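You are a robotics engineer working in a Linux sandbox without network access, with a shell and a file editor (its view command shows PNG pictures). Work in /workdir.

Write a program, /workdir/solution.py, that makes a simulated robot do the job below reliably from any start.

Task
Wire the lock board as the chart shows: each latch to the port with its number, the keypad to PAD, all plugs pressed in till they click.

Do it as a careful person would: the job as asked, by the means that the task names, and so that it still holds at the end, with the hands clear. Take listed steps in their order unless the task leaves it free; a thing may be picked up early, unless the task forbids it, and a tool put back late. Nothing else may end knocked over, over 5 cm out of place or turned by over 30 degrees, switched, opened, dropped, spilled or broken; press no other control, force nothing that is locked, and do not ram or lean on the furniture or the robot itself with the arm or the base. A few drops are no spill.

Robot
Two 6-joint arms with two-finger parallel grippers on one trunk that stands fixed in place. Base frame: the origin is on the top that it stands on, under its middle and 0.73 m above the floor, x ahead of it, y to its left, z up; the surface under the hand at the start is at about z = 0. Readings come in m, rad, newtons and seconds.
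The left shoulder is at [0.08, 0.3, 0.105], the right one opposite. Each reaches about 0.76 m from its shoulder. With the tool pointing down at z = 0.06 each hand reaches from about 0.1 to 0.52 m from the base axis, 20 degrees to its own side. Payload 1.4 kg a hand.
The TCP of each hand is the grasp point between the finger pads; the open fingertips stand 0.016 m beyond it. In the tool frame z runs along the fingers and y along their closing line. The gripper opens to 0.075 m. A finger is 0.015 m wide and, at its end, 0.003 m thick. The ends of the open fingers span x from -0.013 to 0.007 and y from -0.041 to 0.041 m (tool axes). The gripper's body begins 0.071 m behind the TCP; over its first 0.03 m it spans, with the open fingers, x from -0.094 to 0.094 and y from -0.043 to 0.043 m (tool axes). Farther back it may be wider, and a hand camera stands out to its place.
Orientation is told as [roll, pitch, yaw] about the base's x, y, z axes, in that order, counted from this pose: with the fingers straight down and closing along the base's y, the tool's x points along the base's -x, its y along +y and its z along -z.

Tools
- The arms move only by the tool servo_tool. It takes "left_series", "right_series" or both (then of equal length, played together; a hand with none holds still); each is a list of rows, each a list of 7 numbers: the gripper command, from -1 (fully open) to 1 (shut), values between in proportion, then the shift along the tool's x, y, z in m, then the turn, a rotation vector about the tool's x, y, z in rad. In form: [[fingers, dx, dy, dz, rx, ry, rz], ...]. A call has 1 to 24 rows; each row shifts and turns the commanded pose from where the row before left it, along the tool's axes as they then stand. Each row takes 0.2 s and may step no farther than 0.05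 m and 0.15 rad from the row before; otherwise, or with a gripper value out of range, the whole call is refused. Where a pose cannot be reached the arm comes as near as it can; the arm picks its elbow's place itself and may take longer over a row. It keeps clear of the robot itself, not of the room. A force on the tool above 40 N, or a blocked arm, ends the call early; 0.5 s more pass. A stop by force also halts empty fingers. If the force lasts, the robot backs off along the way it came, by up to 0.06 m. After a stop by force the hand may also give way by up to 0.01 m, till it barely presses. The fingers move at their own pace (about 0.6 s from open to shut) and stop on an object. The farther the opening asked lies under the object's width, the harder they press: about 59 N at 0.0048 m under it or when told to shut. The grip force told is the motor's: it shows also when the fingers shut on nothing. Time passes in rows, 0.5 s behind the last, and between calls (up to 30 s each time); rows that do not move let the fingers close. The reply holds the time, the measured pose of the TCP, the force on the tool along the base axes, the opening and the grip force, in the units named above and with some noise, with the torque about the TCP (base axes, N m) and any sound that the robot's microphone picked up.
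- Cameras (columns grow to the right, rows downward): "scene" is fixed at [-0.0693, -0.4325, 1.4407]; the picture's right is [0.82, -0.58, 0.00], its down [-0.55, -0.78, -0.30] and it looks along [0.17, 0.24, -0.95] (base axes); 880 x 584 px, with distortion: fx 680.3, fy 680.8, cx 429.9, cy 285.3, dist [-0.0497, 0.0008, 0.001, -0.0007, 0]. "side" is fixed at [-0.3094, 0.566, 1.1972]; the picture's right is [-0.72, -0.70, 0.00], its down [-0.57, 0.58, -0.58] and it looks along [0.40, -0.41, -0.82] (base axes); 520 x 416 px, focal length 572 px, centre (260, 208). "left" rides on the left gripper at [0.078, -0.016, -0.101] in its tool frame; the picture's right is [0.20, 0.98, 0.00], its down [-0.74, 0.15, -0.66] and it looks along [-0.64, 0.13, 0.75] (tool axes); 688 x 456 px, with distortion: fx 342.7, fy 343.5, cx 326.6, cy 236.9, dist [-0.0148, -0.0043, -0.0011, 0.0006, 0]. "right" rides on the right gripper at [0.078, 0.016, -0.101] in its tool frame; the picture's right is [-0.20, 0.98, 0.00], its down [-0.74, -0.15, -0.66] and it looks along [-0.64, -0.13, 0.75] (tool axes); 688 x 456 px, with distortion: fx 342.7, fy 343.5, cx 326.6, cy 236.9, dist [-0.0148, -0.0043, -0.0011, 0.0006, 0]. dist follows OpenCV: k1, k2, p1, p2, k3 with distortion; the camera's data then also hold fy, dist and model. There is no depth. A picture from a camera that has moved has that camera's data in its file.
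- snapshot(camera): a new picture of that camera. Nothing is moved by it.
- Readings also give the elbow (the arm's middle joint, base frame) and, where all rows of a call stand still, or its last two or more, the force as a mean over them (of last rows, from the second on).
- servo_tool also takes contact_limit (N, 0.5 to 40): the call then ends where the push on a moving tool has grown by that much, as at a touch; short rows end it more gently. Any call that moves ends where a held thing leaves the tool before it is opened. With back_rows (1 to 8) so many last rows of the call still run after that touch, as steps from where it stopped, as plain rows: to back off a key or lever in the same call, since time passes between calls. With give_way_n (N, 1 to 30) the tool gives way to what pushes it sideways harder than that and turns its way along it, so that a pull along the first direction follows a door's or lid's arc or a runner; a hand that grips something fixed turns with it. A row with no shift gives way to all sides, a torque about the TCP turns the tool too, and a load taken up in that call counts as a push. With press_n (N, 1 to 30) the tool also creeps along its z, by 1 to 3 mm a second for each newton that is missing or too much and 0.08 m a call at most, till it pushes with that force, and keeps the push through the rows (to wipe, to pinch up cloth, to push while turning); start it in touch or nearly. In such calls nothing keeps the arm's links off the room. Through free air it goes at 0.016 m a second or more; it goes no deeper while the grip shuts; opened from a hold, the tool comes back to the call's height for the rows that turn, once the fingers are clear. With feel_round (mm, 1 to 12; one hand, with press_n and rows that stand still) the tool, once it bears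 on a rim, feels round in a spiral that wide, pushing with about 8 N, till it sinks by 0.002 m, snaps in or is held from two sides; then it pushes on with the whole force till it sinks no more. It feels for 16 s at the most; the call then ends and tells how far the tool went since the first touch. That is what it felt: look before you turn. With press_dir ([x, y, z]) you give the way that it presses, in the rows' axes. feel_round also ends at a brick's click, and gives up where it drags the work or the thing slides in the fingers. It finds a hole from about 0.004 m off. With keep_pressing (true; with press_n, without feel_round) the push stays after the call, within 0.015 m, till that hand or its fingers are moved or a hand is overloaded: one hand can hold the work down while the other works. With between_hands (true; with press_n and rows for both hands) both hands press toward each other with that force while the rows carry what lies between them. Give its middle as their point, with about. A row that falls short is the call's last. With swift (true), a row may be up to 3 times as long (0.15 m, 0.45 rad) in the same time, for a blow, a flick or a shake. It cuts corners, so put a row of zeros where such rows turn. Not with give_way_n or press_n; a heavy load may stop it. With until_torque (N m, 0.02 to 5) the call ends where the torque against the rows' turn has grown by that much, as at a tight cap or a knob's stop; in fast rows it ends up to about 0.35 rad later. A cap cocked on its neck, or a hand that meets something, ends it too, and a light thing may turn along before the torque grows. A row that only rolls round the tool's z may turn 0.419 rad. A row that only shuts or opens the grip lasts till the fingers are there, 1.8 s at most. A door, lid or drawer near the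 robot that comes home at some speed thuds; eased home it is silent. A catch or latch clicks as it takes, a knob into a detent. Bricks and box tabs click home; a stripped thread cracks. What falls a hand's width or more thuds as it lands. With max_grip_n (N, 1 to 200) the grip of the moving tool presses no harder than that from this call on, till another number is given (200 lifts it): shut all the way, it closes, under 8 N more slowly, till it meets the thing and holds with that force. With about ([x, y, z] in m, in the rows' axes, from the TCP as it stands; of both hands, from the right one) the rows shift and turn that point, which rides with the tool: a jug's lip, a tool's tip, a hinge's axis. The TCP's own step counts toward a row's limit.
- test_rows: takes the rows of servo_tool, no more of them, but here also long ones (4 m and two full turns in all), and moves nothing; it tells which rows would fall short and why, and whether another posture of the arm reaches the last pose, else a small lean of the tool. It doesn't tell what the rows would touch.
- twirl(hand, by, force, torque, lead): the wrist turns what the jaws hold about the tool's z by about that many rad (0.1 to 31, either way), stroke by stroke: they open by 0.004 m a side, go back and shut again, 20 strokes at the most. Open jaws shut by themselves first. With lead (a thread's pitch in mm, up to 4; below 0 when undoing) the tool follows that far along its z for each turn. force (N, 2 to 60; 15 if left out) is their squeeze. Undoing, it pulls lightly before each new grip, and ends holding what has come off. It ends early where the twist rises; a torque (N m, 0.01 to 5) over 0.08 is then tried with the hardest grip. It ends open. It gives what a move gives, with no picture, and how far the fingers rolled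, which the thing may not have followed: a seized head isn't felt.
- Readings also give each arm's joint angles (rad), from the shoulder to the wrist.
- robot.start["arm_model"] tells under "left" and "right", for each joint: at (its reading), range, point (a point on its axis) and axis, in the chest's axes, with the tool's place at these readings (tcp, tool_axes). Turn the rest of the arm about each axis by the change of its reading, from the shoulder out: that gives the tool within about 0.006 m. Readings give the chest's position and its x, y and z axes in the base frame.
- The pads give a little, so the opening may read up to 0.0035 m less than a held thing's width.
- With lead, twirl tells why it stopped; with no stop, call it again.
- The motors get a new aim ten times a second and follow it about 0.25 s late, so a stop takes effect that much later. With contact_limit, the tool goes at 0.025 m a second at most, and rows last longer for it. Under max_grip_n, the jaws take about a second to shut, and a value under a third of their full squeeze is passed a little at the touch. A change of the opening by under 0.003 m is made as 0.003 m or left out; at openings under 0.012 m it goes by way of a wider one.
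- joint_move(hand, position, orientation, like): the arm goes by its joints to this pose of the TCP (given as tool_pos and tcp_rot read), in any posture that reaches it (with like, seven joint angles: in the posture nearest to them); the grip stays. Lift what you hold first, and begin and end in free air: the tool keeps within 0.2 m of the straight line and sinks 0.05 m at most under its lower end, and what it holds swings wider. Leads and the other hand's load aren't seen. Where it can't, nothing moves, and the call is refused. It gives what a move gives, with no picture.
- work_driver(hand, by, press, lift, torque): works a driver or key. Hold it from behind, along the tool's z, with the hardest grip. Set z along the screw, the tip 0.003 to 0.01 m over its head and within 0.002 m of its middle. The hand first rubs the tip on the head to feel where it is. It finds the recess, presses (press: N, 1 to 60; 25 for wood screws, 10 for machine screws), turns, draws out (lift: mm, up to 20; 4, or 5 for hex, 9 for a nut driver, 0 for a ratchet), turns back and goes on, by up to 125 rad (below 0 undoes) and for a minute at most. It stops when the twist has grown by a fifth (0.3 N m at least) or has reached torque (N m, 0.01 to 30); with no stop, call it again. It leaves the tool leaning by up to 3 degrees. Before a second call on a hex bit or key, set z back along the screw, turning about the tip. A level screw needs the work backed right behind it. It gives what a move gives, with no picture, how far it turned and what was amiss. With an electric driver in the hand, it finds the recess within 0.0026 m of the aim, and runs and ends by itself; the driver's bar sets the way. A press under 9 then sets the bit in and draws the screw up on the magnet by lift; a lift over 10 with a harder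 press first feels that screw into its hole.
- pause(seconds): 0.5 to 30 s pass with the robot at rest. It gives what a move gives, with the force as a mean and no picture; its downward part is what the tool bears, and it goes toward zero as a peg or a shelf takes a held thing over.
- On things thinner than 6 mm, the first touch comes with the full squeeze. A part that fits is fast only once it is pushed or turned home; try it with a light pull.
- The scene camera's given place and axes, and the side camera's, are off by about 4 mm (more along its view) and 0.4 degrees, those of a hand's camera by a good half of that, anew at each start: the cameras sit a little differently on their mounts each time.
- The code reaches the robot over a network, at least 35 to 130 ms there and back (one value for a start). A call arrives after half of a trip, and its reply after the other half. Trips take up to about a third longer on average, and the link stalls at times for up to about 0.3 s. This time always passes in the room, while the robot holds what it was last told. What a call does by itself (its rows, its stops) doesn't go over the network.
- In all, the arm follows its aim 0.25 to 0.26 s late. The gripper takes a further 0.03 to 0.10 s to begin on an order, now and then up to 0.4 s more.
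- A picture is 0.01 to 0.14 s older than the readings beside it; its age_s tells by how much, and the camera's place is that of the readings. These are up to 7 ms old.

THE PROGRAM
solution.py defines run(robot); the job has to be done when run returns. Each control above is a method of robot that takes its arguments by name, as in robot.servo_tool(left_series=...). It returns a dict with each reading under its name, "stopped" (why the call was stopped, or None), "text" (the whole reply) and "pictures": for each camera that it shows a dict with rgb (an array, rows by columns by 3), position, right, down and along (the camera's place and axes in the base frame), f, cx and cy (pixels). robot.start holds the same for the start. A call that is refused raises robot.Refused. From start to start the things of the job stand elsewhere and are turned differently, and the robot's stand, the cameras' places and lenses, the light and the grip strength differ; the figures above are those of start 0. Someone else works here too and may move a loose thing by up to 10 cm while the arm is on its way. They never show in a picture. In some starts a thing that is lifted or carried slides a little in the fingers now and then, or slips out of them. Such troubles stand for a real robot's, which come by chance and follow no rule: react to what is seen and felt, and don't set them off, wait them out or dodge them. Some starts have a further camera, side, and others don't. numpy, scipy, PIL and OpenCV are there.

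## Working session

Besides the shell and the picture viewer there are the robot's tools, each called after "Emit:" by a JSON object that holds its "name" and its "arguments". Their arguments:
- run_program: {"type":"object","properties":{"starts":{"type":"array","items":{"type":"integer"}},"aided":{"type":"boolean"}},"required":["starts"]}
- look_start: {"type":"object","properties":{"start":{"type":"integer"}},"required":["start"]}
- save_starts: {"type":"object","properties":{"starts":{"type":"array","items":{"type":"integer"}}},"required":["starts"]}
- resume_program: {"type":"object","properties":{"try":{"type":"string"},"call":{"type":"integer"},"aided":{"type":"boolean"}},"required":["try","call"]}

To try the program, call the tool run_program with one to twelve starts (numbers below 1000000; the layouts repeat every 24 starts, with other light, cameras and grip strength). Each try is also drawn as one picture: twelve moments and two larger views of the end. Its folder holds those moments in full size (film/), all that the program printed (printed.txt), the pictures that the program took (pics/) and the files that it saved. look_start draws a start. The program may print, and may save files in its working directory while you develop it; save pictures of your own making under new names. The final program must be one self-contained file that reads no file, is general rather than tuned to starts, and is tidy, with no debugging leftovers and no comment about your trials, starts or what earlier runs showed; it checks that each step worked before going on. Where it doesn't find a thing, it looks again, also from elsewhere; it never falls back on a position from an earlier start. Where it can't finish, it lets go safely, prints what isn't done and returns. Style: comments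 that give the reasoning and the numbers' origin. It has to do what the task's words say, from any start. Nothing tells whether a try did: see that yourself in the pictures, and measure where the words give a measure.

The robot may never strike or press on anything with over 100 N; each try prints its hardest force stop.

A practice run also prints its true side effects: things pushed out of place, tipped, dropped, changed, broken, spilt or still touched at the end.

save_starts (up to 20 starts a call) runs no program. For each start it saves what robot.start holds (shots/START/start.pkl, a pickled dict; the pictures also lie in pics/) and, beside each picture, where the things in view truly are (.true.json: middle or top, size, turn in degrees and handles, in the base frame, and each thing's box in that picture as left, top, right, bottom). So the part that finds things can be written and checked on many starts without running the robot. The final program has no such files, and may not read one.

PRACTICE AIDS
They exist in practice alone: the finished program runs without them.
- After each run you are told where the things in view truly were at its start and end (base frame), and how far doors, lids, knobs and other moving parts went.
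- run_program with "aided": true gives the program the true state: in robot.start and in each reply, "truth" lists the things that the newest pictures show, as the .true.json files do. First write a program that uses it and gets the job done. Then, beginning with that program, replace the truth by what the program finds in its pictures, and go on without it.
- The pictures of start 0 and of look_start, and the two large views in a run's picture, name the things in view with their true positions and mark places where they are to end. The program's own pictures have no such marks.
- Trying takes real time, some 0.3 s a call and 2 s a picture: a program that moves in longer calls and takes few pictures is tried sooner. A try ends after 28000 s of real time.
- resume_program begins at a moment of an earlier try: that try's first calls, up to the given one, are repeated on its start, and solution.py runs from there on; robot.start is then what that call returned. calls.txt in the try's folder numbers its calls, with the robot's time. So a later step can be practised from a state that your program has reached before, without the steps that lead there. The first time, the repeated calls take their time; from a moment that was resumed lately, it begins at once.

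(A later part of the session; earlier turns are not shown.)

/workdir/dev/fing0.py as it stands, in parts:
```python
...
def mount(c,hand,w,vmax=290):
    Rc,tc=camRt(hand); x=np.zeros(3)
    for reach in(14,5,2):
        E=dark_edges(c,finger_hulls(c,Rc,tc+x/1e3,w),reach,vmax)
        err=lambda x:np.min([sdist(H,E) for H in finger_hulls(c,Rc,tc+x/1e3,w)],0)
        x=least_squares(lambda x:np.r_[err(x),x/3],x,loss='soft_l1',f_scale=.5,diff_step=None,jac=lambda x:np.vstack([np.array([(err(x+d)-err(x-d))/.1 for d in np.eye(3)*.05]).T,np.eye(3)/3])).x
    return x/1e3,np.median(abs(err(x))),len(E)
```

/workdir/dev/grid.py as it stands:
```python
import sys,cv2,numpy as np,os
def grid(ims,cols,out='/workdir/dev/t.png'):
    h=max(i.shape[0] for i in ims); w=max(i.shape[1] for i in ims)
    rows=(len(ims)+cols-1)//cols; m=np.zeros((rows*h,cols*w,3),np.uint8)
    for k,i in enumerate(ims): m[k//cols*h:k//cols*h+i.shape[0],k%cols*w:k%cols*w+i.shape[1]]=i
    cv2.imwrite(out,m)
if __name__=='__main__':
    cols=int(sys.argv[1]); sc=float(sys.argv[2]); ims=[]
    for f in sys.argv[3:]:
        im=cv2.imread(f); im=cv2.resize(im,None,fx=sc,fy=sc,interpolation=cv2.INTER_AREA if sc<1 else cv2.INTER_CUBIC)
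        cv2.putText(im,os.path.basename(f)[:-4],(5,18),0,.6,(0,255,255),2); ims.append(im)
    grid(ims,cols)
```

View /workdir/dev/t.png

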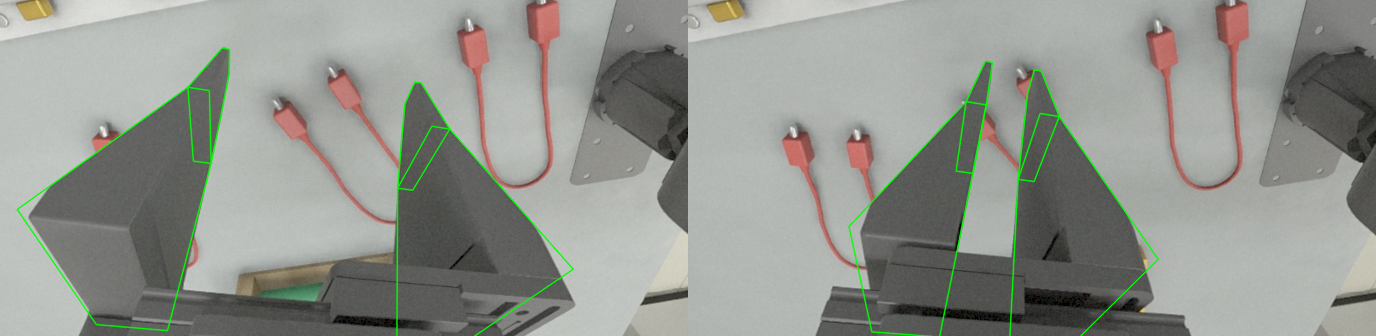

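```bash
mkdir -p /workdir/src; cd /workdir/src; cat > 10_base.py <<'E'
import cv2
import numpy as np
from scipy.ndimage import map_coordinates
from scipy.optimize import least_squares
from scipy.spatial.transform import Rotation

# ---------------------------------------------------------------------------
# Rotations and the arms' kinematics
# ---------------------------------------------------------------------------

UP = np.array([0.0, 0.0, 1.0])
TOOL_DOWN = np.diag([-1.0, 1.0, -1.0])    # tool axes at roll = pitch = yaw = 0
SIDE = {"left": 1, "right": -1}

# Joint ranges and link sizes are those of robot.start["arm_model"]; the third joint is a dummy.
Q_LOW = np.array([-2.583, -1.536, -1.0, 0.035, -1.536, 0.035, -2.059])
Q_HIGH = np.array([3.019, 2.059, 1.0, 3.054, 1.536, 3.107, 2.059])
UPPER_ARM = 0.264
FOREARM = np.array([0.245, 0.0, 0.06])
WRIST_DROP = 0.074                        # from the wrist's pitch axis to its yaw axis
WRIST_TO_TCP = np.array([0.044, 0.0, 0.1663])


def rot_x(a):
    c, s = np.cos(a), np.sin(a)
    return np.array([[1, 0, 0], [0, c, -s], [0, s, c]])


def rot_y(a):
    c, s = np.cos(a), np.sin(a)
    return np.array([[c, 0, s], [0, 1, 0], [-s, 0, c]])


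def rot_z(a):
    c, s = np.cos(a), np.sin(a)
    return np.array([[c, -s, 0], [s, c, 0], [0, 0, 1]])


def rot(vector):
    return cv2.Rodrigues(np.array(vector, float))[0]


def rot_vector(R):
    return Rotation.from_matrix(R).as_rotvec()


def norm(v):
    return float(np.linalg.norm(v))


def wrap(angle):
    return (angle + np.pi) % (2 * np.pi) - np.pi


def heading(angle):
    return np.array([np.cos(angle), np.sin(angle), 0.0])


def tool_axes(facing, tilt=0.0):
    """Fingers down, the camera's side of the hand toward the heading `facing`.

    A positive tilt swings the fingertips toward that heading and so raises the camera.
    """
    return rot_z(facing + np.pi) @ rot_y(tilt) @ TOOL_DOWN


def facing_of(R):
    return np.arctan2(R[0, 1], -R[1, 1])


def arm_base(hand):
    return np.array([0.06, 0.3 * SIDE[hand], 0.105])


def forward(hand, q):
    """TCP, tool axes and the joints' centres (shoulder, elbow, wrist pitch, wrist yaw)."""
    s = SIDE[hand]
    turn = rot_z(-s * q[0])
    fore = q[1] + q[3] - np.pi / 2
    wrist = turn @ rot_y(fore + q[4] - np.pi / 2)
    shoulder = arm_base(hand) + 0.02 * turn[:, 0]
    elbow = shoulder + turn @ rot_y(q[1])[:, 2] * UPPER_ARM
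    pitch = elbow + turn @ rot_y(fore) @ FOREARM
    yaw = pitch - WRIST_DROP * wrist[:, 2]
    R = wrist @ rot_x(s * (q[5] - np.pi / 2)) @ rot_z(s * q[6]) @ TOOL_DOWN
    return yaw + R @ WRIST_TO_TCP, R, (shoulder, elbow, pitch, yaw)


def inverse(hand, p, R):
    """Joint angles (elbow up) for a pose, whatever their ranges; None if the arm is too short."""
    s = SIDE[hand]
    w = p - R @ WRIST_TO_TCP - arm_base(hand)
    azimuth = np.arctan2(w[1], w[0])
    M = rot_z(-azimuth) @ R @ TOOL_DOWN
    pitch = np.arctan2(M[0, 2], M[2, 2])
    u = np.hypot(w[0], w[1]) + WRIST_DROP * np.sin(pitch) - 0.02
    v = w[2] + WRIST_DROP * np.cos(pitch)
    a, b, d = UPPER_ARM, norm(FOREARM), np.hypot(u, v)
    if not 0.05 < d < a + b - 0.001:
        return None
    q1 = np.arctan2(u, v) - np.arccos((a * a + d * d - b * b) / (2 * a * d))
    q3 = np.pi - np.arccos((a * a + b * b - d * d) / (2 * a * b)) + np.arctan2(FOREARM[2], FOREARM[0])
    return np.array([-s * azimuth, q1, 0.0, q3, pitch + np.pi - q1 - q3,
                     np.pi / 2 - s * np.arcsin(M[1, 2]), s * np.arctan2(M[1, 0], M[1, 1])])


def joint_margin(q):
    return -1.0 if q is None else float(np.minimum(q - Q_LOW, Q_HIGH - q).min())


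def slope(function, x, step):
    """Jacobian by central differences; `step` is one number or one for each unknown."""
    step = np.broadcast_to(step, len(x))
    return np.array([(function(x + d) - function(x - d)) / (2 * h) for d, h in zip(np.diag(step), step)]).T


def robust_fit(misfit, x0, spread, scale, start=None, rounds=6):
    """Gauss-Newton fit of x, a priori x0 +- spread, in which misfits beyond `scale` fade out."""
    x = np.array(x0 if start is None else start, float)
    spread = np.asarray(spread, float)
    for _ in range(rounds):
        e, J = misfit(x), slope(misfit, x, spread * 0.02) * spread
        w = 1 / (scale ** 2 + e ** 2)
        x += spread * np.linalg.solve(J.T @ (J * w[:, None]) + np.eye(len(x)), -J.T @ (w * e) - (x - x0) / spread)
    return x


E
cat > 20_plate.py <<'E'
# ---------------------------------------------------------------------------
# Pictures
# ---------------------------------------------------------------------------

class View:
    """A picture with its lens and the camera's pose (columns of R: right, down, along)."""

    def __init__(self, picture):
        self.rgb = np.ascontiguousarray(picture["rgb"])
        self.f = picture["f"]
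        self.K = np.array([[self.f, 0, picture["cx"]], [0, picture.get("fy", self.f), picture["cy"]], [0, 0, 1.0]])
        self.dist = np.array(picture.get("dist", np.zeros(5)), float)
        u, _, vt = np.linalg.svd(np.array([picture[k] for k in ("right", "down", "along")]).T)
        self.R, self.t = u @ vt, np.array(picture["position"], float)
        self.free = np.ones(self.rgb.shape[:2], np.float32)     # 0 where the hand hides the room
        self.cues = {}

    def project(self, points, pose=None):
        R, t = pose or (self.R, self.t)
        Q = (np.asarray(points, float) - t) @ R
        z = np.maximum(Q[..., 2], 1e-3)
        x, y = np.clip(Q[..., 0] / z, -1.6, 1.6), np.clip(Q[..., 1] / z, -1.6, 1.6)
        k1, k2, p1, p2, k3 = self.dist
        r = x * x + y * y
        g = 1 + r * (k1 + r * (k2 + r * k3))
        uv = np.stack([self.K[0, 0] * (x * g + 2 * p1 * x * y + p2 * (r + 2 * x * x)) + self.K[0, 2],
                       self.K[1, 1] * (y * g + p1 * (r + 2 * y * y) + 2 * p2 * x * y) + self.K[1, 2]], -1)
        uv[Q[..., 2] < 1e-3] = -1e3
        return uv

    def rays(self, pixels):
        flat = cv2.undistortPoints(np.array(pixels, float).reshape(-1, 1, 2), self.K, self.dist).reshape(-1, 2)
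        return np.c_[flat, np.ones(len(flat))] @ self.R.T

    def sample(self, image, points):
        return cv2.remap(image, self.project(points).astype(np.float32), None, cv2.INTER_LINEAR)

    def shows(self, points):
        uv = self.project(np.reshape(points, (-1, 3)))
        return map_coordinates(self.free, [uv[:, 1], uv[:, 0]], order=0) > 0.5

    def balanced(self):
        """The picture without its colour cast: bench and plate, which fill most of it, are grey."""
        if "grey" not in self.cues:
            image = cv2.GaussianBlur(self.rgb.astype(np.float32), (0, 0), 0.6)
            some = image[::6, ::6].reshape(-1, 3)
            level = some.mean(1)
            grey = some[(level > 60) & (np.ptp(some, axis=1) < 0.25 * level)]
            if len(grey) > 50:
                image /= np.median(grey / grey.mean(1, keepdims=True), 0)
            self.cues["grey"] = image
        return self.cues["grey"]

    def colour(self, kind):
        """How red or blue each pixel is: in grey levels (linear across edges) and as a share.

        The subtracted terms cancel yellow (bolts, wood) and teal (labels).
        """
        if kind not in self.cues:
            r, g, b = cv2.split(self.balanced())
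            if kind == "red":
                level = r - g - np.maximum(g - b - 4, 0)
                self.cues[kind] = level, level / (r + 15)
            else:
                level = b - g - 0.5 * np.maximum(2 * g - r - b, 0)
                self.cues[kind] = level, 1.6 * level / (b + 15)
        return self.cues[kind]


def hull(pixels):
    return cv2.convexHull(pixels.astype(np.float32), clockwise=False)[:, 0].astype(float)


def outside(polygon, pixels):
    """Distance of pixels outside a convex polygon; negative within."""
    edge = np.roll(polygon, -1, 0) - polygon
    normal = np.c_[edge[:, 1], -edge[:, 0]] / (np.linalg.norm(edge, axis=1)[:, None] + 1e-9)
    return (pixels @ normal.T - (polygon * normal).sum(1)).max(1)


def along_outline(polygon, spacing, corner):
    """Points along a convex polygon, `corner` pixels clear of its corners, with outward normals."""
    rows = [np.zeros((0, 4))]
    for a, b in zip(polygon, np.roll(polygon, -1, 0)):
        length = norm(b - a)
        d = (b - a) / max(length, 1e-9)
        rows += [np.r_[a + s * d, d[1], -d[0]][None] for s in np.arange(corner, min(length, 400) - corner, spacing)]
    rows = np.vstack(rows)
    return rows[:, :2], rows[:, 2:]


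def profiles(image, points, normals, steps, order=1):
    at = points[:, None] + normals[:, None] * steps[:, None]
    return map_coordinates(image, [at[..., 1], at[..., 0]], order=order)


def masked_match(image, mask, template, noise):
    """Normalised correlation over the unmasked pixels; 0 where most of the pattern is hidden."""
    def corr(a, b):
        return cv2.matchTemplate(a, b, cv2.TM_CCORR)

    T, I, ones = template - template.mean(), (image - image.mean()) * mask, np.ones_like(template)
    n, sum_i, sum_t = corr(mask, ones) + 1e-3, corr(I, ones), corr(mask, T)
    var_i = np.maximum(corr(I * I, ones) - sum_i ** 2 / n, 0)
    var_t = np.maximum(corr(mask, T * T) - sum_t ** 2 / n, 0)
    score = (corr(I, T) - sum_i * sum_t / n) / np.sqrt((var_i + n * noise ** 2) * var_t + 1e-3)
    return np.where(var_t > 0.55 * (T * T).sum(), score, 0)


def peak(score):
    """Row and column of the maximum to a fraction of a pixel, and its height (0 on the rim)."""
    i, j = np.unravel_index(score.argmax(), score.shape)
    if not (0 < i < score.shape[0] - 1 and 0 < j < score.shape[1] - 1):
        return i, j, 0.0

    def vertex(a, b, c):
        return 0.5 * (a - c) / min(a - 2 * b + c, -1e-9)

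    return i + vertex(*score[i - 1:i + 2, j]), j + vertex(*score[i, j - 1:j + 2]), score[i, j]


# ---------------------------------------------------------------------------
# The lock board
# ---------------------------------------------------------------------------
# Sizes in mm, measured on the part by photogrammetry. The origin lies midway between ports 2
# and 5, x toward the chart, y to the left. Board, latches and keypad end in one plane, TOP.

TOP = 0.020
PORT = {n: (42 - 42 * ((n - 1) % 3), 28 if n <= 3 else -28) for n in range(1, 7)}
LATCH = {n: (62 - 80 * ((n - 1) // 2), 150 if n % 2 else -150) for n in range(1, 7)}
PAD, KEYPAD = (-82, 0), (-165, -97)
# Boxes as centre x, y and half sizes.
PLATE_BOX = (-48, 0, 155, 225)
BOARD_BOX = (-9, 0, 95, 70)
KEYPAD_BOX = (-164.5, -135, 26.5, 55)
LATCH_BOX = {n: (x, 167 * np.sign(y), 26, 35) for n, (x, y) in LATCH.items()}
# The print's letters as strokes (right, down) in hundredths of their height.
STROKES = {
    "1": [[-23, -27, 5, -41, 3, 41], [-23, 44, 28, 44]],
    "2": [[-24, -28, -14, -40, 3, -42, 18, -37, 24, -21, 17, -6, -16, 24, -28, 41, 26, 41]],
    "3": [[-24, -30, -12, -40, 3, -42, 19, -35, 23, -21, 9, -1, -3, -1, 10, -1, 25, 18, 20, 35, 1, 42,
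           -16, 39, -26, 28]],
    "4": [[17, 45, 15, -44, -33, 22, 31, 25]],
    "5": [[22, -42, -21, -41, -23, -2, 3, -9, 20, -3, 27, 18, 19, 36, 3, 42, -13, 40, -25, 30]],
    "6": [[21, -33, 10, -41, -6, -41, -19, -31, -26, -5, -21, 27, -11, 39, 4, 42, 19, 35, 26, 18, 20, 0,
           7, -7, -17, -2, -22, 12]],
    "7": [[-23, -40, 24, -39, -1, 8, -9, 37]],
    "8": [[-5, -2, -14, -5, -22, -23, -16, -36, 0, -40, 15, -36, 23, -25, 12, -3, -15, 0, -25, 21, -18, 36,
           0, 41, 18, 36, 25, 20, 18, 6, 9, -3]],
    "9": [[-20, 32, -10, 38, 4, 39, 18, 30, 24, 9, 20, -26, 12, -37, -2, -40, -18, -35, -24, -17, -19, 0,
           -7, 7, 15, 3, 23, -12]],
    "0": [[-5, -39, -18, -31, -24, -1, -18, 33, 1, 41, 18, 32, 24, 2, 19, -30, 6, -39, -5, -39]],
    "P": [[-30, 40, -31, -41, 11, -40, 25, -33, 30, -19, 25, -1, 9, 6, -30, 7]],
    "A": [[-36, 41, 1, -46, 36, 42], [-24, 18, 24, 17]],
    "D": [[-32, 39, -33, -40, 6, -39, 27, -26, 33, 1, 25, 28, 6, 39, -35, 39]],
}
MAP_X, MAP_Y, MAP_STEP = 130.0, 250.0, 0.4      # the drawing's upper left corner and pixel size


def draw_plate():
    """The plate seen from above, and its landmarks as boxes that each hold a distinct pattern."""
    fine = MAP_STEP / 3
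    image = np.full((round(360 / fine), round(500 / fine), 3), 125, np.uint8)
    marks = []

    def pixel(x, y):
        return round((MAP_Y - y) / fine) + 1, round((MAP_X - x) / fine) + 1

    def box(x, y, a, b, colour):
        cv2.rectangle(image, pixel(x + a, y + b), pixel(x - a, y - b), colour, -1)

    def disc(x, y, radius, colour):
        cv2.circle(image, pixel(x, y), round(radius / fine), colour, -1)

    def letter(name, x, y, height):
        for s in STROKES[name]:
            line = [pixel(x - v * height / 100, y - u * height / 100) for u, v in zip(s[::2], s[1::2])]
            cv2.polylines(image, [np.array(line)], False, (225,) * 3, round(0.186 * height / fine))

    black = (38,) * 3
    box(*PLATE_BOX, (195,) * 3)
    box(*BOARD_BOX, (40, 115, 58))
    box(*KEYPAD_BOX, (45,) * 3)
    box(71.7, 0, 9.5, 19.6, black)                          # the chip
    for s in (1, -1):
        box(73, 49 * s, 6, 6.9, (200, 175, 115))            # gold pads
        marks += [(73, 49 * s, 10, 11), (71.7, 12 * s, 12.5, 12)]
    for n in range(1, 7):
        raised = {1: 0.5, 4: 0.75}.get(n, 0.0)              # these two stand a little high
        x, y = PORT[n]
        disc(x, y, 3.9, (140,) * 3)
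        disc(x, y, 3.1, black)
        letter(str(n), x + raised, 54 * np.sign(y) + 0.27, 20)
        marks += [(x, y, 7, 7), (x, 54 * np.sign(y), 13, 11)]
        x, y = LATCH[n]
        box(*LATCH_BOX[n], (175,) * 3)
        disc(x, y, 3.1, black)
        box(x, 184 * np.sign(y), 14.7, 11.7, (40, 95, 108))
        letter(str(n), x + raised, 184 * np.sign(y) + 0.2, 24.6)
        marks += [(x, y, 7, 7), (x, 184 * np.sign(y), 17.5, 14.5)]
    for x, y in (PAD, KEYPAD):
        box(x, y, 7.2, 5.3, (150,) * 3)
        box(x, y, 6.4, 4.5, black)
        marks.append((x, y, 10.5, 8.5))
    for name, y in zip("PAD", (-25.2, -34.6, -46.6)):
        letter(name, -82, y, 11.5)
    marks.append((-82, -36, 9, 19))
    for n, name in enumerate("1234567890"):
        x, y = -153.2 - 21.8 * (n // 5), -120.8 - 14.48 * (n % 5)
        box(x, y - 0.3, 8.4, 6.1, (75,) * 3)
        letter(name, x, y, 9.4 if n < 6 else 10)
        marks.append((x, y, 9.5, 7))
    return cv2.resize(image, None, fx=1 / 3, fy=1 / 3, interpolation=cv2.INTER_AREA), marks


PLATE_MAP, MARKS = draw_plate()
MARK_MAP = cv2.GaussianBlur(PLATE_MAP[..., 1].astype(np.float32), (0, 0), 1.0)


class Plate:
    """Where the plate stands in the base frame."""

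    def __init__(self, x, y, yaw):
        self.origin, self.yaw, self.R = np.array([x, y, TOP]), yaw, rot_z(yaw)

    def point(self, x, y, z=0.0):
        return self.origin + np.stack(np.broadcast_arrays(x, y, z), -1) @ self.R.T / 1000

    def local(self, points):
        return (points - self.origin) @ self.R * 1000

    def marks_in(self, view, reach):
        """The landmarks found within `reach` mm of where they are expected: points and pixels."""
        grey = view.rgb[..., 1].astype(np.float32)
        leads = np.maximum(view.colour("red")[1], view.colour("blue")[1]) > 0.25
        free = view.free * (1 - cv2.dilate(leads.astype(np.float32), np.ones((5, 5))))
        points, pixels = [], []
        for x, y, a, b in MARKS:
            if not view.shows(self.point(x, y))[0]:
                continue
            i, j, a, b, n = (round(v / MAP_STEP) for v in (MAP_X - x, MAP_Y - y, a, b, reach))
            rows, cols = np.mgrid[i - a - n:i + a + n + 1, j - b - n:j + b + n + 1]
            grid = self.point(MAP_X - rows * MAP_STEP, MAP_Y - cols * MAP_STEP)
            mask = (view.sample(free, grid) > 0.99).astype(np.float32)
            di, dj, score = peak(masked_match(view.sample(grey, grid), mask,
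                                              MARK_MAP[i - a:i + a + 1, j - b:j + b + 1], 4.0))
            if score > 0.7:
                points.append(self.point(x, y))
                pixels.append(view.project(self.point(x - (di - n) * MAP_STEP, y - (dj - n) * MAP_STEP)))
        return np.reshape(points, (-1, 3)), np.reshape(pixels, (-1, 2))


def plate_pattern(rgb):
    """Greenness and lightness against the surroundings; both bear shade and exposure."""
    level = np.log(rgb.astype(np.float32) + 12)
    pattern = np.dstack([1.5 * np.maximum(level[..., 1] - level[..., 0] - 0.1, 0), level.mean(2)])
    return pattern - cv2.GaussianBlur(pattern, (0, 0), 6)


def search_plate(views, centre, reach, turns):
    """The best match of the whole plate within `reach` (x, y) of `centre`, and its score."""
    step = 2.0
    small = cv2.resize(PLATE_MAP, None, fx=MAP_STEP / step, fy=MAP_STEP / step, interpolation=cv2.INTER_AREA)
    template = plate_pattern(small)
    n, m = (round(r * 1000 / step) for r in reach)
    rows, cols = np.mgrid[-n:small.shape[0] + n, -m:small.shape[1] + m]
    edge = (step - MAP_STEP) / 2
    best = None, -1.0
    for yaw in turns:
        guess = Plate(centre[0], centre[1], yaw)
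        grid = guess.point(MAP_X - edge - rows * step, MAP_Y - edge - cols * step)
        score = 0
        for view in views:
            seen = cv2.erode((view.sample(view.free, grid) > 0.99).astype(np.float32), np.ones((5, 5)))
            pattern = plate_pattern(view.sample(cv2.GaussianBlur(view.balanced(), (0, 0), 0.8), grid))
            score = score + cv2.matchTemplate(pattern * seen[..., None], template, cv2.TM_CCORR_NORMED)
        i, j, top = peak(score / len(views))
        if top > best[1]:
            best = Plate(*guess.point((n - i) * step, (m - j) * step)[:2], yaw), top
    return best


E
cat > 30_plug.py <<'E'
# ---------------------------------------------------------------------------
# Plugs and fingers in pictures
# ---------------------------------------------------------------------------

def prism(half_x, half_y, z):
    a = np.arange(8) * np.pi / 4
    return np.c_[half_x * np.cos(a), half_y * np.sin(a), np.full(8, z)]


class PlugShape:
    """A plug in its own axes: z toward the nose, y across the gripped sides, origin mid-body.

    The sizes are measured on the parts.
    """

    def __init__(self, half, nose_half, nose_length):
        self.half = np.array(half)
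        self.tip = half[2] + nose_length
        self.nose_half = nose_half
        signs = np.array([[a, b, c] for a in (-1, 1) for b in (-1, 1) for c in (-1, 1)])
        self.body = np.vstack([signs * (self.half - 0.0007 * (1 - e)) for e in np.eye(3)])   # bevelled
        self.nose = signs * [*nose_half, nose_length / 2] + [0, 0, half[2] + nose_length / 2]
        self.sleeve = np.vstack([prism(0.0038, 0.0038, -half[2]), prism(0.002, 0.002, -half[2] - 0.012)])


SHAPE = {"red": PlugShape((0.007, 0.0075, 0.012), (0.0026, 0.0026), 0.009),
         "blue": PlugShape((0.0055, 0.0075, 0.012), (0.004, 0.006), 0.012)}


def lying(x, y, yaw, z):
    """Pose of a plug that lies flat with its nose toward the heading `yaw`."""
    nose = heading(yaw)
    return np.array([UP, np.cross(nose, UP), nose]).T, np.array([x, y, z])


def outline_of(view, points, pose):
    return hull(view.project(points @ pose[0].T + pose[1]))


def plug_edges(view, kind, pose, reach):
    """Where the colour ends near the body's expected outline, and how many places were tried."""
    shape = SHAPE[kind]
    points, normals = along_outline(outline_of(view, shape.body, pose), 1.5, 1.8)
    keep = ((outside(outline_of(view, shape.sleeve, pose), points) > 1.5)
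            & (outside(outline_of(view, shape.nose, pose), points) > 1.5))
    points, normals = points[keep], normals[keep]
    steps = np.arange(-reach - 3, reach + 3.1, 0.5)
    level, share = (profiles(c, points, normals, steps) for c in view.colour(kind))
    free = profiles(view.free, points, normals, steps, 0)
    edges = []
    for point, normal, v, s, f in zip(points, normals, level, share, free):
        ends = np.flatnonzero((s[5:-6] > 0.27) & (s[6:-5] <= 0.27)) + 5
        if len(ends):
            i = ends[np.abs(steps[ends]).argmin()]
            if s[i - 4] > 0.33 and s[i + 5] < 0.2 and f[i - 4:i + 4].min() > 0.5 and v[i - 4] > v[i + 5] + 5:
                # The area under the blurred step tells where a sharp one would stand.
                inside = np.clip((v[i - 3:i + 5] - v[i + 5]) / (v[i - 4] - v[i + 5]), 0, 1).sum()
                edges.append(point + normal * (steps[i - 4] + 0.25 + 0.5 * inside))
    return np.reshape(edges, (-1, 2)), max(len(points), 1)


def fit_plug(view, kind, pose_of, x0, spread, reaches, start=None):
    """Fit pose_of(x) to the plug's outline; also gives the share of the outline that agrees."""
    x = np.array(x0 if start is None else start, float)
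    for reach in reaches:
        edges, tried = plug_edges(view, kind, pose_of(x), reach)
        if len(edges) < 8:
            return x, 0.0

        def misfit(x):
            return outside(outline_of(view, SHAPE[kind].body, pose_of(x)), edges)

        x = robust_fit(misfit, x0, spread, 0.3 * reach, x, 4)
    return x, (np.abs(misfit(x)) < 1.2).sum() / tried


def overlap(view, kind, mask, pose):
    """Coloured less uncoloured pixels under the plug's body and sleeve."""
    outlines = [outline_of(view, part, pose) for part in (SHAPE[kind].body, SHAPE[kind].sleeve)]
    corners = np.vstack(outlines)
    low = np.maximum(corners.min(0).astype(int) - 1, 0)
    high = np.maximum(corners.max(0).astype(int) + 2, 0)
    window = mask[low[1]:high[1], low[0]:high[0]]
    drawn = np.zeros(window.shape, np.uint8)
    if drawn.size:
        for polygon in outlines:
            cv2.fillConvexPoly(drawn, ((polygon - low) * 8).astype(np.int32), 1, shift=3)
    return float((window * drawn).sum())


def signed_mask(view, kind):
    """+1 on the colour, -1 off it, 0 behind the hand."""
    return np.where(view.colour(kind)[1] > 0.3, 1.0, -view.free).astype(np.float32)


def lying_plugs(view, kind, floor=0.0):
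    """Plugs that lie on a level at height `floor`, as (x, y, yaw, quality)."""
    mask = signed_mask(view, kind)
    depth = cv2.distanceTransform((mask > 0).astype(np.uint8), cv2.DIST_L2, 5)
    rows, cols = np.nonzero((depth >= cv2.dilate(depth, np.ones((7, 7)))) & (depth > 2.5))
    z, found = floor + SHAPE[kind].half[0], []
    for k in np.argsort(-depth[rows, cols]):
        ray = view.rays([cols[k], rows[k]])[0]
        if ray[2] > -0.3:
            continue
        far = (z - view.t[2]) / ray[2]
        p = view.t + far * ray
        # A body is 5 to 10 mm from its middle to its outline, a cord 2 mm.
        if not 0.0048 < depth[rows[k], cols[k]] * far / view.f < 0.014:
            continue
        if any(norm(p[:2] - other[:2]) < 0.014 for other in found):
            continue
        guesses = [np.r_[(p + shift * heading(yaw))[:2], yaw]
                   for yaw in np.arange(0, 6.28, 0.2) for shift in (-0.004, 0, 0.004)]
        guess = max(guesses, key=lambda g: overlap(view, kind, mask, lying(*g, z)))
        # The fourth unknown runs along the line of sight and takes up an error in height.
        x, quality = fit_plug(view, kind, lambda x: lying(*(x[:2] + x[3] * ray[:2]), x[2], z + x[3] * ray[2]),
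                              np.r_[guess, 0], [0.005, 0.005, 0.3, 0.004], (4, 2))
        found.append(np.r_[x[:2], wrap(x[2]), quality])
    return found


# A finger's cross-sections (z, x from, x to, y from, y to; y from its pad), fitted to its outline.
FINGER = np.array([[14.2, -5.5, 6.4, 0.0, 2.9],
                   [-12.9, -29.4, 6.7, 0.8, 7.5],
                   [-61.8, -62.4, 7.0, 4.3, 27.8]]) / 1000


def finger_parts(opening):
    return [np.array([[x, s * (opening / 2 + y), z]
                      for z, *xs, y0, y1 in FINGER[k:k + 2] for x in xs for y in (y0, y1)])
            for s in (1, -1) for k in (0, 1)]


def camera_mount(hand):
    """The hand camera's nominal axes and place in the tool frame, from the robot's data."""
    s = SIDE[hand]
    along = np.array([-0.6428, 0.1332 * s, 0.7544])
    right = np.array([0.2029 * s, 0.9792, 0.0])
    along /= norm(along)
    right -= along * (right @ along)
    right /= norm(right)
    return np.array([right, np.cross(along, right), along]).T, np.array([0.0782, -0.0162 * s, -0.1013])


def finger_outlines(view, mount, opening):
    return [hull(view.project(part, mount)) for part in finger_parts(opening)]


def measure_mount(view, mount, opening):
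    """The camera's true place on the hand, from the dark fingers' outline; None if unclear."""
    grey = cv2.GaussianBlur(view.rgb.astype(np.float32).max(2), (0, 0), 0.6)
    R, place = mount
    for reach in (14, 5, 2):
        outlines = finger_outlines(view, (R, place), opening)
        points, normals = (np.vstack(a) for a in zip(*(along_outline(o, 2.0, 1.0) for o in outlines)))
        # The model is good for the fingers' front halves, which lie above the picture's lower third.
        keep = (np.min([outside(o, points + normals) for o in outlines], 0) > 0.5) & (points[:, 1] < 290)
        steps = np.arange(-reach - 3, reach + 3.1, 0.5)
        edges = []
        for point, normal, v in zip(points[keep], normals[keep], profiles(grey, points[keep], normals[keep], steps)):
            rise = np.where(v[:-4] < 85, np.log(v[4:] + 5) - np.log(v[:-4] + 5), 0)
            i = rise[3:-4].argmax() + 5
            if v[i + 5] > 1.6 * v[i - 5] + 10:
                dark = 1 - np.clip((v[i - 4:i + 5] - v[i - 5]) / (v[i + 5] - v[i - 5]), 0, 1)
                edges.append(point + normal * (steps[i - 4] - 0.25 + 0.5 * dark.sum()))
        if len(edges) < 100:
            return None

        def misfit(place):
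            return np.min([outside(o, np.array(edges)) for o in finger_outlines(view, (R, place), opening)], 0)

        place = robust_fit(misfit, mount[1], [0.003] * 3, 0.25 * reach, place)
    return place if np.median(np.abs(misfit(place))) < 0.6 else None


E
cat > 40_arm.py <<'E'
# ---------------------------------------------------------------------------
# An arm that learns where it truly is
# ---------------------------------------------------------------------------

# How far each joint trails its command while it moves, from the joints' readings (rad).
FRICTION = np.array([0.0045, 0.012, 0.0, 0.007, 0.010, 0.008, 0.008])
# The unknowns between readings and truth, with their spread: six joint offsets, the give of
# shoulder and elbow with reach, the plate's place, and a small rest (shift, turn) that holds
# only near the pose where it was seen.
ERROR_SPREAD = np.array([0.03, 0.02, 0.02, 0.04, 0.04, 0.05, 0.03, 0.03, 0.012, 0.012, 0.001,
                         0.001, 0.001, 0.001, 0.005, 0.005, 0.005])
LOCAL = slice(11, 17)
FULL_OPENING = 0.075


class Arm:
    def __init__(self, robot, hand):
        self.robot, self.hand = robot, hand
        self.mount = camera_mount(hand)
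        self.error, self.cov = np.zeros(len(ERROR_SPREAD)), np.diag(ERROR_SPREAD ** 2)
        self.grip = -1.0
        self.q = None
        self.sounds = ""
        self.read(robot.start)
        self.lead = np.zeros(7)                 # command less reading, per joint
        self.command = forward(hand, self.q)[:2]

    # -- where the hand is

    def read(self, reply):
        h = self.hand
        R = Rotation.from_euler("xyz", reply[h + "_tcp_rot"]).as_matrix() @ TOOL_DOWN
        # The pose is read more finely than the joints.
        q = inverse(h, np.array(reply[h + "_tool_pos"]), R)
        coarse = np.array(reply[h + "_joint angles"])
        q = q if q is not None and np.abs(q - coarse).max() < 0.02 else coarse
        if self.q is not None:
            kept = np.ones(len(self.error))
            kept[LOCAL] = np.exp(-norm(q - self.q) / 0.6)
            self.error *= kept
            self.cov = self.cov * np.outer(kept, kept) + np.diag((1 - kept ** 2) * ERROR_SPREAD ** 2)
        self.q = q
        self.opening = reply[h + "_grip_width"]
        self.force = np.array(reply[h + "_ft_force"])
        self.reply = reply
        return reply

    def true_pose(self, q, error):
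        _, _, (shoulder, elbow, _, wrist) = forward(self.hand, q)
        offset = np.insert(error[:6], 2, 0.0)
        offset[1] += error[6] * (norm((wrist - shoulder)[:2]) - 0.3)
        offset[3] += error[7] * (norm((wrist - elbow)[:2]) - 0.25)
        p, R, _ = forward(self.hand, q + offset)
        return p + error[8:11] + error[11:14], rot(error[14:17]) @ R

    @property
    def pose(self):
        return self.true_pose(self.q, self.error)

    def joints_for(self, p, R):
        """The readings at which the tool truly has this pose."""
        aim_p, aim_R = np.array(p, float), R
        for _ in range(3):
            q = inverse(self.hand, aim_p, aim_R)
            if q is None:
                return None
            got_p, got_R = self.true_pose(q, self.error)
            aim_p, aim_R = aim_p + p - got_p, R @ got_R.T @ aim_R
        return inverse(self.hand, aim_p, aim_R)

    def camera_pose(self, error=None):
        p, R = self.true_pose(self.q, self.error if error is None else error)
        return R @ self.mount[0], p + R @ self.mount[1]

    def filtered(self, misfit, noise, loose):
        """The error and its covariance after a measurement; misfits beyond `loose` fade out."""
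        x, prior = self.error.copy(), np.linalg.inv(self.cov)
        for scale in (8 * loose, 4 * loose, 2 * loose, loose, loose):
            e, J = misfit(x), slope(misfit, x, 1e-4)
            w = 1 / (noise ** 2 * (1 + (e / scale) ** 2) ** 2)
            information = prior + J.T @ (J * w[:, None])
            x -= np.linalg.solve(information, J.T @ (w * e) + prior @ (x - self.error))
        return x, np.linalg.inv(information)

    def look(self):
        view = View(self.robot.snapshot(camera=self.hand)["pictures"][self.hand])
        view.R, view.t = self.camera_pose()
        for polygon in finger_outlines(view, self.mount, self.opening):
            cv2.fillConvexPoly(view.free, np.round(polygon).astype(np.int32), 0.0)
        view.free[355:] = 0                     # the gripper's rails fill the picture's foot
        return view

    def sight_plate(self, view, plate):
        """Correct the arm's error by the plate's landmarks; gives how many of them agree."""
        def centre(error):
            p, R = self.true_pose(self.q, error)
            return p + R[:, 2] * max(p[2], 0.0)

        J = slope(centre, self.error, 1e-4)
        doubt = 1000 * np.sqrt(np.trace(J @ self.cov @ J.T))
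        error, cov, agree = self.error, self.cov, 0
        if doubt > 8:
            seen, _ = search_plate([view], plate.origin, (0.07, 0.07), plate.yaw + np.radians(np.arange(-10, 11, 2)))
            points, pixels = seen.marks_in(view, 9.0)
            points = plate.point(*seen.local(points).T)
        else:
            points, pixels = plate.marks_in(view, 3 * doubt + 3)
        for final in (False, True):
            if len(points) < 3:
                agree = 0
                break

            def misfit(x):
                return (view.project(points, self.camera_pose(x)) - pixels).ravel()

            error, cov = self.filtered(misfit, 0.3, 1.5)
            agree = int((np.linalg.norm(misfit(error).reshape(-1, 2), axis=1) < 1.2).sum())
            if not final:
                view.R, view.t = self.camera_pose(error)
                points, pixels = plate.marks_in(view, 2.4)
        if agree >= (3 if doubt <= 8 else 7):
            self.error, self.cov = error, cov
        else:
            agree = 0
        view.R, view.t = self.camera_pose()
        return agree

    # -- moving

    def open_to(self, width):
        self.grip = 1 - 2 * width / FULL_OPENING

    def send(self, poses, **options):
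        """One servo call through commanded poses."""
        rows = []
        for p, R in poses:
            last_p, last_R = self.command
            rows.append([float(v) for v in (self.grip, *last_R.T @ (p - last_p), *rot_vector(last_R.T @ R))])
            self.command = p, R
        reply = self.read(self.robot.servo_tool(**{self.hand + "_series": rows}, **options))
        return reply

    def wait(self, rows=1, **options):
        return self.send([self.command] * rows, **options)

    def through(self, joints, **options):
        """Follow joint waypoints, each joint led by its friction so that it arrives."""
        poses, last, (last_p, last_R) = [], self.q, self.command
        for q in joints:
            moving = np.abs(q - last) > 0.0012
            self.lead = np.where(moving, np.sign(q - last) * FRICTION, self.lead)
            last = np.where(moving, q, last)
            p, R, _ = forward(self.hand, np.clip(q + self.lead, Q_LOW + 0.002, Q_HIGH - 0.002))
            turn = rot_vector(R @ last_R.T)
            n = int(max(norm(p - last_p) / 0.048, norm(turn) / 0.145)) + 1
            poses += [(last_p + (p - last_p) * k / n, rot(turn * k / n) @ last_R) for k in range(1, n + 1)]
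            last_p, last_R = p, R
        for i in range(0, len(poses), 24):
            if self.send(poses[i:i + 24], **options)["stopped"]:
                self.command, self.lead = forward(self.hand, self.q)[:2], np.zeros(7)
                return False
        return True

    def path(self, poses, step=0.03):
        """Joint waypoints along straight lines from the present pose through `poses`."""
        joints, (last_p, last_R) = [], self.pose
        for p, R in poses:
            turn = rot_vector(R @ last_R.T)
            n = int(max(norm(p - last_p) / step, norm(turn) / 0.125)) + 1
            joints += [self.joints_for(last_p + (p - last_p) * k / n, rot(turn * k / n) @ last_R)
                       for k in range(1, n + 1)]
            last_p, last_R = p, R
        return joints

    def move(self, *poses, step=0.03, **options):
        return self.through(self.path(poses, step), **options)

    def settle(self, p, R, tolerance=0.0008, point=np.zeros(3), tries=4):
        """Nudge the joints until the tool's `point` is within the tolerance of its aim."""
        aim = self.joints_for(p, R)
        for _ in range(tries):
            got_p, got_R = self.pose
            if norm((p + R @ point - got_p - got_R @ point) * [1, 1, 0.6]) < tolerance:
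                return True
            short = aim - self.q
            lead = inverse(self.hand, *self.command) - self.q
            # A joint that already pulls the right way needs only more of it; one that has gone
            # too far must first be led through its dead band.
            lead = np.sign(short) * np.clip(np.sign(short) * lead, 0.8 * FRICTION, 2.5 * FRICTION)
            self.lead = np.where(np.abs(short) > 0.0012, lead, 0.5 * self.lead)
            self.send([forward(self.hand, aim + self.lead)[:2]])
        return False

    def jump(self, q):
        """Go by the joints; this also makes the commanded pose known again."""
        p, R, _ = forward(self.hand, q)
        angles = Rotation.from_matrix(R @ TOOL_DOWN).as_euler("xyz")
        self.read(self.robot.joint_move(hand=self.hand, position=p.tolist(), orientation=angles.tolist(),
                                        like=q.tolist()))
        self.command, self.lead = (p, R), np.zeros(7)


E
cd ../dev; cat > env.py <<'E'
import glob,json,pickle,time,sys
for _f in sorted(glob.glob('/workdir/src/[0-8]*.py')): exec(compile(open(_f).read(),_f,'exec'))
np.set_printoptions(precision=4,suppress=True,linewidth=200)
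from grid import grid
def load(s): return pickle.load(open(f'/workdir/shots/{s}/start.pkl','rb'))
def loadview(f):
    c=json.load(open(f[:-4]+'.json')); c['rgb']=cv2.imread(f)[:,:,::-1].copy(); return View(c)
def drawplug(view,kind,pose,im,k=1,o=(0,0)):
    s=SHAPE[kind]
    for P,col in((s.body,(0,255,0)),(s.sleeve,(255,255,0)),(s.nose,(0,255,255))):
        cv2.polylines(im,[(((outline_of(view,P,pose)-o+.5)*k-.5)*8).astype(np.int32)],True,col,1,cv2.LINE_AA,3)
E
cat > t5.py <<'E'
from env import *
for s in range(24):
    d=load(s); t=time.time(); o=[]
    for cams in (['scene'],['side'],['scene','side']):
        p,sc=search_plate([View(d['pictures'][c]) for c in cams],(.4,0),(.15,.5),np.radians([-4,-2,0,2,4])); o.append(np.r_[p.origin[:2],np.degrees(p.yaw),sc].round(3))
    print(s,*o,round(time.time()-t,1))
E
python3 t5.py
```

```text
0 [ 0.401 -0.046  0.     0.476] [ 0.412 -0.046  0.     0.539] [ 0.41  -0.046  0.     0.34 ] 0.7
1 [0.413 0.25  0.    0.383] [ 0.41   0.252 -2.     0.323] [0.412 0.25  0.    0.345] 0.7
2 [0.412 0.26  0.    0.504] [0.4   0.255 0.    0.285] [0.412 0.259 0.    0.218] 0.7
3 [0.402 0.265 0.    0.427] [0.414 0.255 0.    0.324] [0.403 0.263 0.    0.23 ] 0.7
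4 [0.41  0.257 0.    0.477] [ 0.406  0.262 -2.     0.21 ] [0.41  0.259 0.    0.299] 0.7
5 [0.413 0.27  0.    0.325] [0.402 0.268 0.    0.357] [ 0.408  0.269 -2.     0.244] 0.7
6 [0.415 0.246 0.    0.461] [0.412 0.251 0.    0.618] [0.413 0.249 0.    0.467] 0.7
7 [0.402 0.258 0.    0.565] [0.406 0.252 0.    0.277] [0.403 0.256 0.    0.371] 0.7
8 [0.409 0.256 0.    0.499] [0.402 0.246 0.    0.324] [0.408 0.255 0.    0.306] 0.7
9 [0.413 0.265 0.    0.422] [0.408 0.254 0.    0.472] [0.41 0.26 0.   0.25] 0.7
10 [ 0.414 -0.031  0.     0.396] [ 0.415 -0.039  0.     0.408] [ 0.415 -0.034  0.     0.325] 0.7
11 [ 0.405 -0.101  0.     0.492] [ 0.411 -0.086  0.     0.427] [ 0.409 -0.087  0.     0.272] 0.7
12 [0.355 0.201 0.    0.514] [0.351 0.194 0.    0.501] [0.354 0.198 0.    0.405] 0.7
13 [0.403 0.254 0.    0.457] [0.403 0.254 0.    0.378] [0.403 0.254 0.    0.418] 0.7
14 [0.408 0.25  0.    0.396] [0.412 0.261 0.    0.509] [0.41  0.255 0.    0.285] 0.7
15 [0.403 0.257 0.    0.392] [0.411 0.253 0.    0.372] [0.406 0.255 0.    0.306] 0.7
16 [0.425 0.005 0.    0.506] [0.413 0.002 0.    0.34 ] [0.424 0.004 0.    0.277] 0.7
17 [0.408 0.253 0.    0.643] [0.403 0.257 0.    0.471] [0.406 0.254 0.    0.452] 0.7
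18 [0.415 0.052 0.    0.364] [0.41  0.055 0.    0.454] [0.412 0.054 0.    0.366] 0.7
19 [0.4   0.255 0.    0.287] [0.408 0.255 0.    0.382] [0.403 0.256 0.    0.264] 0.6
20 [ 0.394 -0.047  0.     0.39 ] [ 0.396 -0.051  0.     0.277] [ 0.395 -0.048  0.     0.321] 0.7
21 [0.413 0.263 0.    0.537] [0.406 0.251 0.    0.422] [0.412 0.262 0.    0.234] 0.7
22 [0.41  0.253 0.    0.457] [0.406 0.253 0.    0.55 ] [0.408 0.253 0.    0.462] 0.7
23 [0.422 0.246 0.    0.365] [0.407 0.253 0.    0.35 ] [0.409 0.251 0.    0.179] 0.7
```

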